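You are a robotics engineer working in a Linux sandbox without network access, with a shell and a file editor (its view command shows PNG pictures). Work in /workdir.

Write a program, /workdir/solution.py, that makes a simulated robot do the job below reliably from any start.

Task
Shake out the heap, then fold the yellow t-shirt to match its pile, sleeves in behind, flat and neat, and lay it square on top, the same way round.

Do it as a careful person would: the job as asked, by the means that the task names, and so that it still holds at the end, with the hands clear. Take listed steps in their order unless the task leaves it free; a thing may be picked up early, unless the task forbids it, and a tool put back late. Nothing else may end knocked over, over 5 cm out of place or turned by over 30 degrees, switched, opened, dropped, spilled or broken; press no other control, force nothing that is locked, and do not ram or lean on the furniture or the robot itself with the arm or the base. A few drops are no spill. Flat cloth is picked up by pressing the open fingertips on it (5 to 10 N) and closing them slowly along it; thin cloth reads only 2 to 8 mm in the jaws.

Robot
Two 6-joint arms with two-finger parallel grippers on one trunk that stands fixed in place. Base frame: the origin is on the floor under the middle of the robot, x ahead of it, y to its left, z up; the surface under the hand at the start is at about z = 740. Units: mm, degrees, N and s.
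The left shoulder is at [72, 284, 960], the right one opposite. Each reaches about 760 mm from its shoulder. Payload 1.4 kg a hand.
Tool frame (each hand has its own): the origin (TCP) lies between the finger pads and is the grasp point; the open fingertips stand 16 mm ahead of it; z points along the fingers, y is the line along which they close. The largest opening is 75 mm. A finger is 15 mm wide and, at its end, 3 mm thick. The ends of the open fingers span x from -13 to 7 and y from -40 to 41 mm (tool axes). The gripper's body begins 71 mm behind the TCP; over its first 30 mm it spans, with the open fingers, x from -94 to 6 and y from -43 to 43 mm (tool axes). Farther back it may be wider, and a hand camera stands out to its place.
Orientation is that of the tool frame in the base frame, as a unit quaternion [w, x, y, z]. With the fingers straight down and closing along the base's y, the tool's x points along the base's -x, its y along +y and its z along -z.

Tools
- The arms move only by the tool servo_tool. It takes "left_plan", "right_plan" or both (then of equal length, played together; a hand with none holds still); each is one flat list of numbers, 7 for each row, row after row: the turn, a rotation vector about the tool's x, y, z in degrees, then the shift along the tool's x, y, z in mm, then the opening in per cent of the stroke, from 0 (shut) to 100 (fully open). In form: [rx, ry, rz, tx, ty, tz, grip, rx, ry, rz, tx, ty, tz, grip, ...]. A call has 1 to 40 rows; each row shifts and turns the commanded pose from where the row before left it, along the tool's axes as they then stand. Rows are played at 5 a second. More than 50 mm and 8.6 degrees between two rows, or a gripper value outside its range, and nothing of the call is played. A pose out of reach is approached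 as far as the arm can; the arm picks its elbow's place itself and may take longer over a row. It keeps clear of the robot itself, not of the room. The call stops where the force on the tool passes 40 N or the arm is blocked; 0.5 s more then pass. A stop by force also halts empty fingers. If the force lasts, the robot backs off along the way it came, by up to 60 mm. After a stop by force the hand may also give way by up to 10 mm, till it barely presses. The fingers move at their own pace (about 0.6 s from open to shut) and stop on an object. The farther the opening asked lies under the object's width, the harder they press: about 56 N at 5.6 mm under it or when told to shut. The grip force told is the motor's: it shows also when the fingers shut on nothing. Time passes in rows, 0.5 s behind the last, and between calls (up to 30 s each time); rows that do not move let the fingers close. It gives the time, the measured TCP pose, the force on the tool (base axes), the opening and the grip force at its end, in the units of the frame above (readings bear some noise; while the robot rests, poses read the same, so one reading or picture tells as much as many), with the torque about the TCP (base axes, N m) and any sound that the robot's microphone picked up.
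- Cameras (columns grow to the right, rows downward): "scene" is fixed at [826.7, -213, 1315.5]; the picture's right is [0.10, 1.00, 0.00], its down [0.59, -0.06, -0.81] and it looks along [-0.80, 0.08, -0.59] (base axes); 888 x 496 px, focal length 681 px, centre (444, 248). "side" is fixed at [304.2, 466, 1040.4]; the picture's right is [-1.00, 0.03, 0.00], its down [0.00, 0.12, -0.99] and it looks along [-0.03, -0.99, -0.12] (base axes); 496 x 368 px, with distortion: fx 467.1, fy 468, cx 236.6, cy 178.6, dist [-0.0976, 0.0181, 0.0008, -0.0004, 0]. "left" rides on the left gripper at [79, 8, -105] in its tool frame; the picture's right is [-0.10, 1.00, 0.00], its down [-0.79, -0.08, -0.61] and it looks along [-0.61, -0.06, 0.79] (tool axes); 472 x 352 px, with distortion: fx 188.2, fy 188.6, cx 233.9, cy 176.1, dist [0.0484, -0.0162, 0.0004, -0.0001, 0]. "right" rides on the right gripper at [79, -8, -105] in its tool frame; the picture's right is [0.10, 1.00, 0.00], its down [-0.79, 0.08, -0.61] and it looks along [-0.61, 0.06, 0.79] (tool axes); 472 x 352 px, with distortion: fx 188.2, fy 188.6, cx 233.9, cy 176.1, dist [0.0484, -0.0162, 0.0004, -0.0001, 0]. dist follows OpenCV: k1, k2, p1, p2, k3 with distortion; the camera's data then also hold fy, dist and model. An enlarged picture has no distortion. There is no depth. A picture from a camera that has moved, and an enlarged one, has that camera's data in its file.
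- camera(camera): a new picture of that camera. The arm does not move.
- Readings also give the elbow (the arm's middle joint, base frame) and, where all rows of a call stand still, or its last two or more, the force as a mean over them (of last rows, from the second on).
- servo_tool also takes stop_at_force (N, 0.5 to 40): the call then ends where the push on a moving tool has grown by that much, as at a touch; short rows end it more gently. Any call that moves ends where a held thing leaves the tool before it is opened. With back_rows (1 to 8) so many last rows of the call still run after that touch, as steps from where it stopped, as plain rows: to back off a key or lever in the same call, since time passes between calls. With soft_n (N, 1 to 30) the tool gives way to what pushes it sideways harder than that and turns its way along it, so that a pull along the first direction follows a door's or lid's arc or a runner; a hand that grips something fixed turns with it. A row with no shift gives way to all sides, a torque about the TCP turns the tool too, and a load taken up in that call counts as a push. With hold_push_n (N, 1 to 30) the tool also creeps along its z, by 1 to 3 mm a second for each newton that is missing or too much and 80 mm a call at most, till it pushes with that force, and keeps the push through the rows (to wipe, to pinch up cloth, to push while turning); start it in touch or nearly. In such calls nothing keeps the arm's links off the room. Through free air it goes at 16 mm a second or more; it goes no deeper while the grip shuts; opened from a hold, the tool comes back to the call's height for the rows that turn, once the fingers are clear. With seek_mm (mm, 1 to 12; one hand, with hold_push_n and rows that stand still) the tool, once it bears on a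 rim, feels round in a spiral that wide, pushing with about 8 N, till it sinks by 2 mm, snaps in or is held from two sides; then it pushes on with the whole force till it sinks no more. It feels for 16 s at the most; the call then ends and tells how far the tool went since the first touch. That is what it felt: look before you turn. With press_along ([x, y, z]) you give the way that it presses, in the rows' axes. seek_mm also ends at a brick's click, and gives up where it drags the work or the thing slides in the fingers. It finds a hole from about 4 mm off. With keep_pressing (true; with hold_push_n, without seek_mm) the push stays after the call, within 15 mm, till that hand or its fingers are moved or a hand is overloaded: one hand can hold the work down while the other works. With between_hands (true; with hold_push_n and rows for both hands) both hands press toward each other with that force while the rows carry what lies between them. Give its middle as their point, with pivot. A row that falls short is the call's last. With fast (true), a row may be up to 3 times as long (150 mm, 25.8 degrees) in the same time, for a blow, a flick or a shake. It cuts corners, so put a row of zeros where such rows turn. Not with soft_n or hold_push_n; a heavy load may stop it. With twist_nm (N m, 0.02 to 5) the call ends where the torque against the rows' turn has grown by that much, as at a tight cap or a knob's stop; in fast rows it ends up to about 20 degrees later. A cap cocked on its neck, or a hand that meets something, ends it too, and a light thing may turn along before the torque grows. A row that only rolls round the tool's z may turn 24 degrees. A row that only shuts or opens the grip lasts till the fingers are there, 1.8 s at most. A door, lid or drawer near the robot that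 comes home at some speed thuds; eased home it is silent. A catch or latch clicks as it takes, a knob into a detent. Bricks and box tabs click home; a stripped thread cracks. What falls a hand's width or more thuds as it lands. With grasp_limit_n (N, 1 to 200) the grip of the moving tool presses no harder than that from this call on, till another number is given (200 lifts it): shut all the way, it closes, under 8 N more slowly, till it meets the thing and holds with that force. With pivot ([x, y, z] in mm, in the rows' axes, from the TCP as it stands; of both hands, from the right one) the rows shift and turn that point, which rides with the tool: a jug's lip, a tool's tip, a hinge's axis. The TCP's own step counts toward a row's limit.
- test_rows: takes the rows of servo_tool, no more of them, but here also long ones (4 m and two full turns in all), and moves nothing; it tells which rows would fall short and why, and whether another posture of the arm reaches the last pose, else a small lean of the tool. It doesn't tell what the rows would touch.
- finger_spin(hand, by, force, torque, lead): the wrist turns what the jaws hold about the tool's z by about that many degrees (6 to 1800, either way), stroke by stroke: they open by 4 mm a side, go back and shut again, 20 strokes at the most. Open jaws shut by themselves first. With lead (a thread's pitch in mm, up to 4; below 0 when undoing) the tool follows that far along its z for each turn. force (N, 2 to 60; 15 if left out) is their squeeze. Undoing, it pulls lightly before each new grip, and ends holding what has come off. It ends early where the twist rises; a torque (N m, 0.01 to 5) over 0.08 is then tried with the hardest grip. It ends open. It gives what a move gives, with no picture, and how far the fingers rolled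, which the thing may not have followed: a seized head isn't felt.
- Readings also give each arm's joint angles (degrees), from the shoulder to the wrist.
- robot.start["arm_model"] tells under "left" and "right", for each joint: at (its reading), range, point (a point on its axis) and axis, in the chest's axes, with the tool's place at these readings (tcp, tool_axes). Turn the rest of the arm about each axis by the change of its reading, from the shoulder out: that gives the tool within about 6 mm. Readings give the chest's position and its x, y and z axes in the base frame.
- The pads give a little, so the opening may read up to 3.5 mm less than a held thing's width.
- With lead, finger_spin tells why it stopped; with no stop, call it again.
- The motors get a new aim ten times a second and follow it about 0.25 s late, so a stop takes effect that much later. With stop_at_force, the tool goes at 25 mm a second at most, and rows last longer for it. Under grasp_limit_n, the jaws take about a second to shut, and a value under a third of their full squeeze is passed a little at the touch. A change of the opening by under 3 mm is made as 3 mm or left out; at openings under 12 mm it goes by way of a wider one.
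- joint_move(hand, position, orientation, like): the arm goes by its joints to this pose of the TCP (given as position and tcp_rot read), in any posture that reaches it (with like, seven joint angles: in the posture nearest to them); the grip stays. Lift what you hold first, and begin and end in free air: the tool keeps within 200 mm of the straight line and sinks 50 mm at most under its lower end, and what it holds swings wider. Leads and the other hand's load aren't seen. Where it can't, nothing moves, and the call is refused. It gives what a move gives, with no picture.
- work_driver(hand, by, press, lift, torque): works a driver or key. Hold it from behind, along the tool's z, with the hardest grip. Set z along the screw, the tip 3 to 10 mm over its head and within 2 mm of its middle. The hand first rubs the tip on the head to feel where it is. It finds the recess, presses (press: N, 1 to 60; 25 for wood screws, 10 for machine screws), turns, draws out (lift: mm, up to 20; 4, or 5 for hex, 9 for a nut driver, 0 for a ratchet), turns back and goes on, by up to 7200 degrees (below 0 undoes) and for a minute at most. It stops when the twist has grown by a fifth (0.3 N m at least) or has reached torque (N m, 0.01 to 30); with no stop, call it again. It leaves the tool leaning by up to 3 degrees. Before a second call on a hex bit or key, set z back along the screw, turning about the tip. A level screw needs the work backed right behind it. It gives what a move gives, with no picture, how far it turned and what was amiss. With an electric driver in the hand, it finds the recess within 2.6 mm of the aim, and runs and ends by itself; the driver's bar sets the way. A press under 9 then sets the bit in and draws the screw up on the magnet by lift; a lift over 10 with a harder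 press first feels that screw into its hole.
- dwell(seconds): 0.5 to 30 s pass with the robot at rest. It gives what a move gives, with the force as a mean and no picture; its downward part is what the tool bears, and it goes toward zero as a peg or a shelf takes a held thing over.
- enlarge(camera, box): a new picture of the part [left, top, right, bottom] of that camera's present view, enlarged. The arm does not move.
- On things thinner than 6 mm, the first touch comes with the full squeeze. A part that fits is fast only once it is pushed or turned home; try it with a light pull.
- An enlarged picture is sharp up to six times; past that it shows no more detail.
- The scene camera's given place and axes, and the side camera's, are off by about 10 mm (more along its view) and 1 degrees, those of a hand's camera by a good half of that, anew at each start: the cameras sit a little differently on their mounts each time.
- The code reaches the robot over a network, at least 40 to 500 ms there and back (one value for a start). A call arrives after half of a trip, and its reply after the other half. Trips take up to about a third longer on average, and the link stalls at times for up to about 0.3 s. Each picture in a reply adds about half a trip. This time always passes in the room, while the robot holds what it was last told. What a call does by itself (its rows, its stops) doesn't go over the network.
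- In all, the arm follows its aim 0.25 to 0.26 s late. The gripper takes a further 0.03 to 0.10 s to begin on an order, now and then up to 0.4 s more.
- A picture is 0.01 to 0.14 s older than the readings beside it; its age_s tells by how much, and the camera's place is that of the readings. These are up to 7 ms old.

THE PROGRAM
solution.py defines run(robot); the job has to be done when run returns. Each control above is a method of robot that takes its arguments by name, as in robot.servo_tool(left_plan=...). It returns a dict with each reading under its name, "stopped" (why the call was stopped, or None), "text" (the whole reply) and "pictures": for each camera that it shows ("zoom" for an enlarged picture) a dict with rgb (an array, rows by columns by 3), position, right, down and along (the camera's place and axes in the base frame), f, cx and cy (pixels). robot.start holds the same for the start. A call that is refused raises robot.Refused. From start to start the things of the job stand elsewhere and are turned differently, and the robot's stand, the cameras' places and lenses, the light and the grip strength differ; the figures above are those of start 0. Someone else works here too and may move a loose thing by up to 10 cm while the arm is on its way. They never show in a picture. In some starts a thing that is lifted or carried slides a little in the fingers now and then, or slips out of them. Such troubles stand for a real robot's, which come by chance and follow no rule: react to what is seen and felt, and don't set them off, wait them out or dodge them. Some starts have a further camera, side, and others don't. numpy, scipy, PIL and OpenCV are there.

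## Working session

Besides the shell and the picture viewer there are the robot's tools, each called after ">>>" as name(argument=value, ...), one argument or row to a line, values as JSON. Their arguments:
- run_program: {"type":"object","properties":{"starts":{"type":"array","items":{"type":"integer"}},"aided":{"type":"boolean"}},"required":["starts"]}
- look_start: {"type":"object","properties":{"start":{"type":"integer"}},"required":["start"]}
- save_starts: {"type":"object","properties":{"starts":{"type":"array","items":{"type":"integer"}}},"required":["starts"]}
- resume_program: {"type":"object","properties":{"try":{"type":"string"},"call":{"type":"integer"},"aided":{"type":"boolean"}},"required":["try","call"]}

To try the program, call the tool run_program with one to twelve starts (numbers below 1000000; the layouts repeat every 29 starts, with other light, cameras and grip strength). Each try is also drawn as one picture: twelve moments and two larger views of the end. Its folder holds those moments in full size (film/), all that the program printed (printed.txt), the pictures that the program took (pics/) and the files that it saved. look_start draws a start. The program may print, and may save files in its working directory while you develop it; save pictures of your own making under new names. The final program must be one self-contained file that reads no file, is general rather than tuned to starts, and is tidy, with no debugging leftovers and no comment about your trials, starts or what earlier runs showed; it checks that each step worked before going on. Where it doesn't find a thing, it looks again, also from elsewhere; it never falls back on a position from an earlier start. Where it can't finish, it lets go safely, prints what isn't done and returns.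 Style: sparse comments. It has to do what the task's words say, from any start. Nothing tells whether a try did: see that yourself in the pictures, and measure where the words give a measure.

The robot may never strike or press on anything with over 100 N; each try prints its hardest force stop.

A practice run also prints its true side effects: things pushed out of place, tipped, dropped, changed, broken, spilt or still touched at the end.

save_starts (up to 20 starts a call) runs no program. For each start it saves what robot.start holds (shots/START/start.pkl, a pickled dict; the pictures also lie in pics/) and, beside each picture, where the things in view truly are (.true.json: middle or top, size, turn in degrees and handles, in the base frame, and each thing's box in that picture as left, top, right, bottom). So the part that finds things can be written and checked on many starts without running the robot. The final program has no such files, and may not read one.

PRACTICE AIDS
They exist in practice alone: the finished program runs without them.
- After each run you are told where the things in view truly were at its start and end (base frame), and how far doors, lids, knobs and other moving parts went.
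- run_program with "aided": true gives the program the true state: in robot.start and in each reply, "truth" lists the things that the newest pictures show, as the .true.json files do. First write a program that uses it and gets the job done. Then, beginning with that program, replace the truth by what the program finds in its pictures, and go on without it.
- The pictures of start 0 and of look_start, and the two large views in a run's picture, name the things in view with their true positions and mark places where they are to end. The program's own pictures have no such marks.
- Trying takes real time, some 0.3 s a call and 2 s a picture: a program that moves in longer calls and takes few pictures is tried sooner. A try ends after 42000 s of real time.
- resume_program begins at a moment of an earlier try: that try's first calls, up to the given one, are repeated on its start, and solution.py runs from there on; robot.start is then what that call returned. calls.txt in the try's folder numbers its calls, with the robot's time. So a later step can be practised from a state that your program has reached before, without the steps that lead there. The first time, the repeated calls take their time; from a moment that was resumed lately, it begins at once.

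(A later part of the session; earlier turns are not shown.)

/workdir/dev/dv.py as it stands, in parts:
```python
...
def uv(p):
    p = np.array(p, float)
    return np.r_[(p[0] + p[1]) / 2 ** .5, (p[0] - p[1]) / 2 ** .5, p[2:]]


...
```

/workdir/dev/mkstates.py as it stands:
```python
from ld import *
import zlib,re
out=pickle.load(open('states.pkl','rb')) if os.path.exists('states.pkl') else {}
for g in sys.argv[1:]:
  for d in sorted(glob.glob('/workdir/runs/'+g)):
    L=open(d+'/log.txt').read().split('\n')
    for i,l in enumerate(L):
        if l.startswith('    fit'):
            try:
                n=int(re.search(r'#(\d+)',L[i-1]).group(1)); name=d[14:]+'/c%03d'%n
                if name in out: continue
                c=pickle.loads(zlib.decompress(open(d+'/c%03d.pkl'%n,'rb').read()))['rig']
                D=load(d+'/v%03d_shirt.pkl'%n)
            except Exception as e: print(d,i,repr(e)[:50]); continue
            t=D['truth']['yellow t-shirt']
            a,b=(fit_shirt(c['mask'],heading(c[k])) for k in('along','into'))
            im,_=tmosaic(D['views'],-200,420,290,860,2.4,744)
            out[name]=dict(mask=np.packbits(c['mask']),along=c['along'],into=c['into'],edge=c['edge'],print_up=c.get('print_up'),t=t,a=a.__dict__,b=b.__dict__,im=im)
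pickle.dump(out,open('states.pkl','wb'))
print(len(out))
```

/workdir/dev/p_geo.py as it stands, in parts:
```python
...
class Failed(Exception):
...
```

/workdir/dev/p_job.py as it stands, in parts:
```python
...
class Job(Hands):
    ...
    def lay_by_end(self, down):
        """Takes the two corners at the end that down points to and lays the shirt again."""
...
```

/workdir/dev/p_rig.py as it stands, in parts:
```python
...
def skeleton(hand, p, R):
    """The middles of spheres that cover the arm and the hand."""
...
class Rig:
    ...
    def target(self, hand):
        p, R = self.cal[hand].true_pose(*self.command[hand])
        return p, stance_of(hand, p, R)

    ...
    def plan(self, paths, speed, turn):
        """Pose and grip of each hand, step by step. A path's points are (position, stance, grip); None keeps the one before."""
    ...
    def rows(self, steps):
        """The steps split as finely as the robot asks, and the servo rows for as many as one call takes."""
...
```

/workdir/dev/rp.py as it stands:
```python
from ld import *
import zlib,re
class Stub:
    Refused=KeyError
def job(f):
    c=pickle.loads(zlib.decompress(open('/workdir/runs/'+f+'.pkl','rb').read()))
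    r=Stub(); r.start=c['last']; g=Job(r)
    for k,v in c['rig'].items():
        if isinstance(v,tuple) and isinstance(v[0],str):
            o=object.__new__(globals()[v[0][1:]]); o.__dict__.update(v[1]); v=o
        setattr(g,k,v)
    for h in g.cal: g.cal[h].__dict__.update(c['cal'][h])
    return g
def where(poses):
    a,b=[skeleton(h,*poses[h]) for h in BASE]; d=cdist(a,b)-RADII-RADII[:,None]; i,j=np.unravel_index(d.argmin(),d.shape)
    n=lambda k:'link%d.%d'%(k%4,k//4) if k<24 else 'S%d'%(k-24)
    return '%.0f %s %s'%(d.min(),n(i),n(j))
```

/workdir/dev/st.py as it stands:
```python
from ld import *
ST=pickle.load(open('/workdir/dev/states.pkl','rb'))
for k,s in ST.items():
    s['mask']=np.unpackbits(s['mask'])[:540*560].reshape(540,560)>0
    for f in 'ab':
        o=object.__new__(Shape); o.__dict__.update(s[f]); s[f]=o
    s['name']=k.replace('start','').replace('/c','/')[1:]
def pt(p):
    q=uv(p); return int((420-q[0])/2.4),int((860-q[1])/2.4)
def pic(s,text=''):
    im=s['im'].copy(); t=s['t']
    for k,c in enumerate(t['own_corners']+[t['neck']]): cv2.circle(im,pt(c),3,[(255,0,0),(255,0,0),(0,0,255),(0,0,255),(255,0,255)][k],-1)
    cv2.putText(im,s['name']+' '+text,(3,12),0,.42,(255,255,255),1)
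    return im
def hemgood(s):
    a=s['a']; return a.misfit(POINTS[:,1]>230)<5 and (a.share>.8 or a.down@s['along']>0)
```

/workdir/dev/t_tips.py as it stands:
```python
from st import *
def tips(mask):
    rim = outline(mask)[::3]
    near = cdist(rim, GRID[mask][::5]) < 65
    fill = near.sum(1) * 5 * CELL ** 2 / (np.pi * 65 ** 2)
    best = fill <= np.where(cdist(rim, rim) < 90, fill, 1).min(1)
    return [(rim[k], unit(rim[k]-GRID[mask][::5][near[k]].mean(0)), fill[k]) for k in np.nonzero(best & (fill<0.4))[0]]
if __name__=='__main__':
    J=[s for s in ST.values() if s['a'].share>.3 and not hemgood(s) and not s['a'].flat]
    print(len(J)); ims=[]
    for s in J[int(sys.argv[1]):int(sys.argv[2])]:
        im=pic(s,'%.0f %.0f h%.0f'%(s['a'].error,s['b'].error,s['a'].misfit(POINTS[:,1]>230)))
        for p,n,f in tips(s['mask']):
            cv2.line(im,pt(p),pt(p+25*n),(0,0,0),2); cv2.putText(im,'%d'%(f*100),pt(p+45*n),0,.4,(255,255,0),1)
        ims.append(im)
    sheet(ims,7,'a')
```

```bash
cd /workdir/dev && cat fake.py
```

```text
# kinematic dry run of solution.py: catches coding errors and unreachable rows
import sys,pickle,os,numpy as np,importlib.util,glob,json
D='/tmp/fake'+sys.argv[1]; os.makedirs(D,exist_ok=True); os.chdir(D)
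spec=importlib.util.spec_from_file_location('sol','/workdir/solution.py'); S=importlib.util.module_from_spec(spec); spec.loader.exec_module(S)
from scipy.spatial.transform import Rotation as Rot
class Refused(Exception): pass
class Fake:
    Refused=Refused
    def __init__(s,n):
        s.start=pickle.load(open('/workdir/shots/%d/start.pkl'%n,'rb'))
        th={}
        for f in glob.glob('/workdir/shots/%d/pics/*.true.json'%n):
            for t in json.load(open(f))['things']: th[t['name']+str(t['centre'])]=t
        s.start['truth']=list(th.values())
        s.t=s.start['time']; s.pose={}; s.grip={}
        for h in('left','right'):
            w,x,y,z=s.start[h+'_tcp_rot']; s.pose[h]=(np.array(s.start[h+'_position'],float),Rot.from_quat([x,y,z,w]).as_matrix()); s.grip[h]=100
        W.setup(n,s.start['truth'])
    def reply(s):
        r=dict(time=s.t,stopped=None,text='',truth=s.start['truth'])
        for h,(p,R) in s.pose.items():
            r[h+'_position']=list(p+[0,0,max(0,W.floor(p+R@S.TCP_TO_TIP)-(p+R@S.TCP_TO_TIP)[2])]); r[h+'_tcp_rot']=list(np.roll(Rot.from_matrix(R).as_quat(),1)); r[h+'_ft_force']=[0,0,max(0,756-p[2])]; r[h+'_opening']=max(3,s.grip[h]*.75)
        if W.limit:
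            a,b=[np.array(r[h+'_position'])+s.pose[h][1]@S.TCP_TO_TIP for h in S.BASE]; over=max(0,np.linalg.norm(b-a)-W.limit)/2*S.unit(b-a)
            r['left_position']=list(r['left_position']+over); r['right_position']=list(r['right_position']-over)
        return r
    def servo_tool(s,fast=False,**kw):
        for h in s.pose:
            if h+'_plan' in kw:
                rows=np.array(kw[h+'_plan']).reshape(-1,7); assert len(rows)<=40
                p,R=s.pose[h]
                for r in rows:
                    assert np.linalg.norm(r[:3])<(25.8 if fast else 8.6) and np.linalg.norm(r[3:6])<(150 if fast else 50) and 0<=r[6]<=100,r
                    p=p+R@r[3:6]; R=R@Rot.from_rotvec(np.radians(r[:3])).as_matrix()
                    if S.slack(h,p+R@S.TCP_TO_TIP,R)<-2: print('unreachable',h,p,S.inverse(h,p,R))
                s.pose[h]=p,R; s.grip[h]=r[6]
        s.t+=len(rows)*.2+.6
        return s.reply()
    def joint_move(s,**kw): return s.reply()
    def test_rows(s,**kw): return dict(text='every row is in reach')
    def dwell(s,seconds): s.t+=seconds; return s.reply()
    def camera(s,camera):
        pic=dict(s.start['pictures'][camera])
        if camera in s.pose:
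            p,R=s.pose[camera]; place,axes=S.nominal_mount(camera); A=R@axes
            pic.update(position=p+R@(place+S.TCP_TO_TIP),right=A[:,0],down=A[:,1],along=A[:,2]); pic['rgb']=W.render(pic,camera)
        return dict(pictures={camera:pic},truth=s.start['truth'])
    def enlarge(s,camera,box):
        r=s.camera(camera); return dict(pictures={'zoom':r['pictures'][camera]})

class World:
    limit=0
    def setup(w,n,truth):
        w.du,w.dv=S.STAND[n]; w.A=n in (0,6,7,9,10,11,14,15,16,18,19,21,22,23,25,26,27)
        t=max([t for t in truth if 'folded' in t['name']] or [pickle.load(open('/workdir/dev/piles.pkl','rb')).get(n) or dict(centre=[*S.T(470,600),770],yaw=-135)],key=lambda t:t['centre'][2])
        w.pile=S.Shape(t['centre'][:2],S.toward(t['yaw']+90))
        w.state='heap'; w.shape=S.Shape(S.T(112+w.du,455+w.dv),(1,0)); w.cut=[230,230]; w.cor=[0,0]; w.up=False
    def floor(w,p):
        return 772 if (abs(w.pile.local(p[:2]))<(62,78)).all() else 742
    def render(w,pic,hand):
        v=S.View(pic,hand); h,wd=352,472
        px=np.mgrid[0:h:2,0:wd:2][::-1].reshape(2,-1).T+.5
        P=v.on_plane(px,0); u,vv=(P[:,0]+P[:,1])/2**.5-w.du,(P[:,0]-P[:,1])/2**.5-w.dv
        im=np.tile([170,130,100],(len(P),1)); im[vv>870]=200
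        im[(vv>350)&(vv<870)&(u<610)&(u>-450)]=(105,138,123)
        im[(np.hypot(u+190,vv-470)<35)|((u<-170)&(vv>530)&(vv<830))]=(170,130,100)
        Y=(200,190,130)
        def flower(x,y):
            im[np.hypot(x,y)<19]=(210,70,50); im[np.hypot(abs(x)-36,y-10)<13]=(110,105,170)
        x,y=w.shape.local(v.on_plane(px,4)).T
        if w.state=='heap':
            im[np.hypot(x,y)<85]=Y
            if not w.A: im[np.hypot(x+40,y+40)<12]=(210,70,50)
        elif w.state=='long': im[np.hypot(x*3,y)<190]=Y
        elif w.state=='pack':
            im[(abs(x)<90)&(y>0)&(y<195)]=Y; flower(x,y-80)
        elif w.state in('flat','flop'):
            m=S.sample(w.shape.area(),v.on_plane(px,4))>.5
            m&=(x<w.cut[0])&(-x<w.cut[1])&(x<140+w.cor[0]*(170-y)+(y<170)*99)&(-x<140+w.cor[1]*(170-y)+(y<170)*99)
            if w.state=='flop': m&=y>110
            im[m]=Y
            if w.up: flower(x,y-135)
        for z in (0,20,41):
            x,y=w.pile.local(v.on_plane(px,z)).T; im[(abs(x)<80)&(abs(y)<95)]=Y
        flower(x,15-y)
        return S.cv2.resize(im.reshape(h//2,wd//2,3).astype(np.uint8),(wd,h))
W=World()
def after(name,f,before=None):
    old=getattr(S.Job,name)
    def new(g,*a,**k):
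        if before: before(g,*a)
        r=old(g,*a,**k); f(g,r,*a); return r
    setattr(S.Job,name,new)
def lane(g,r,*a): W.lane=(r[1]+S.left_of(S.toward(S.heading(g.into)-a[2])),r[1])
def laid(g,r,*a):
    start,end=W.lane; way=S.unit(end-start); W.limit=0
    if W.state=='heap': W.state,W.up,W.shape='flop',W.A,S.Shape(end+way*110,-way)
    else: W.state,W.up,W.shape='flat',False,S.Shape(end-way*378,way)
def hold(g,*a): W.limit=420 if W.state=='heap' else 262
def cut(g,r,shape,sign,xy,*a):
    k=int(sign*shape.across@W.shape.across<0)
    if shape.local(xy)[1]>250: W.cor[k]=.27
    else: W.cut[k]=90
def twisted(g,r,*a): W.A=False
def slid(g,r,start,goal,closing,turn,*a):
    R=S.rot(S.UP,turn)[:2,:2]
    W.shape=S.Shape(goal+R@(W.shape.neck-start),R@W.shape.down)
def halved(g,r,*a): W.state,W.shape='pack',S.Shape(W.shape.place((0,390)),-W.shape.down)
def drawn(g,r,start,goal,*a): W.pile=S.Shape(W.pile.neck+goal-start,W.pile.down)
def onto(g,r,*a): W.state='gone'
def shunted(g,r,points):
    z,c,_,_=S.pushed(S.as_complex(W.pile.neck),S.as_complex(W.pile.down),(160,190),*W.push); W.pile=S.Shape(S.as_point(z),S.as_point(c))
oldbest=S.best_push
def best(pile,*a):
    W.push=oldbest(pile,*a); return W.push
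S.best_push=best
for n,f in dict(lane=lane,fold_edge=cut,slide=slid,fold_in_half=halved,draw=drawn,draw_onto=onto,shunt=shunted).items(): after(n,f)
after('shake_and_lay',laid,hold)
def swap(g,*a): W.A=False; W.state='long'; W.shape=S.Shape(g.spot(150,70),g.along)
def swapped(g,*a): W.state='heap'
after('change_hands',swapped,swap)
def _cal(c,v):
    for k in c.values(): k.clear=np.ones((352,472),bool); k.colour=np.log(np.array([109/142,142/127.]))
    for w in v: c[w.hand].correct(w)
    return 0.0
S.calibrate=_cal
f=Fake(int(sys.argv[1])); S.run(f)
L=open('log.txt').read().split('\n')
print('start',sys.argv[1],[l.strip() for l in L if 'FAILED' in l or 'GAVE' in l or 'END' in l], 'pushes',sum(' push ' in l for l in L),'slides',sum('slid ' in l for l in L))
```

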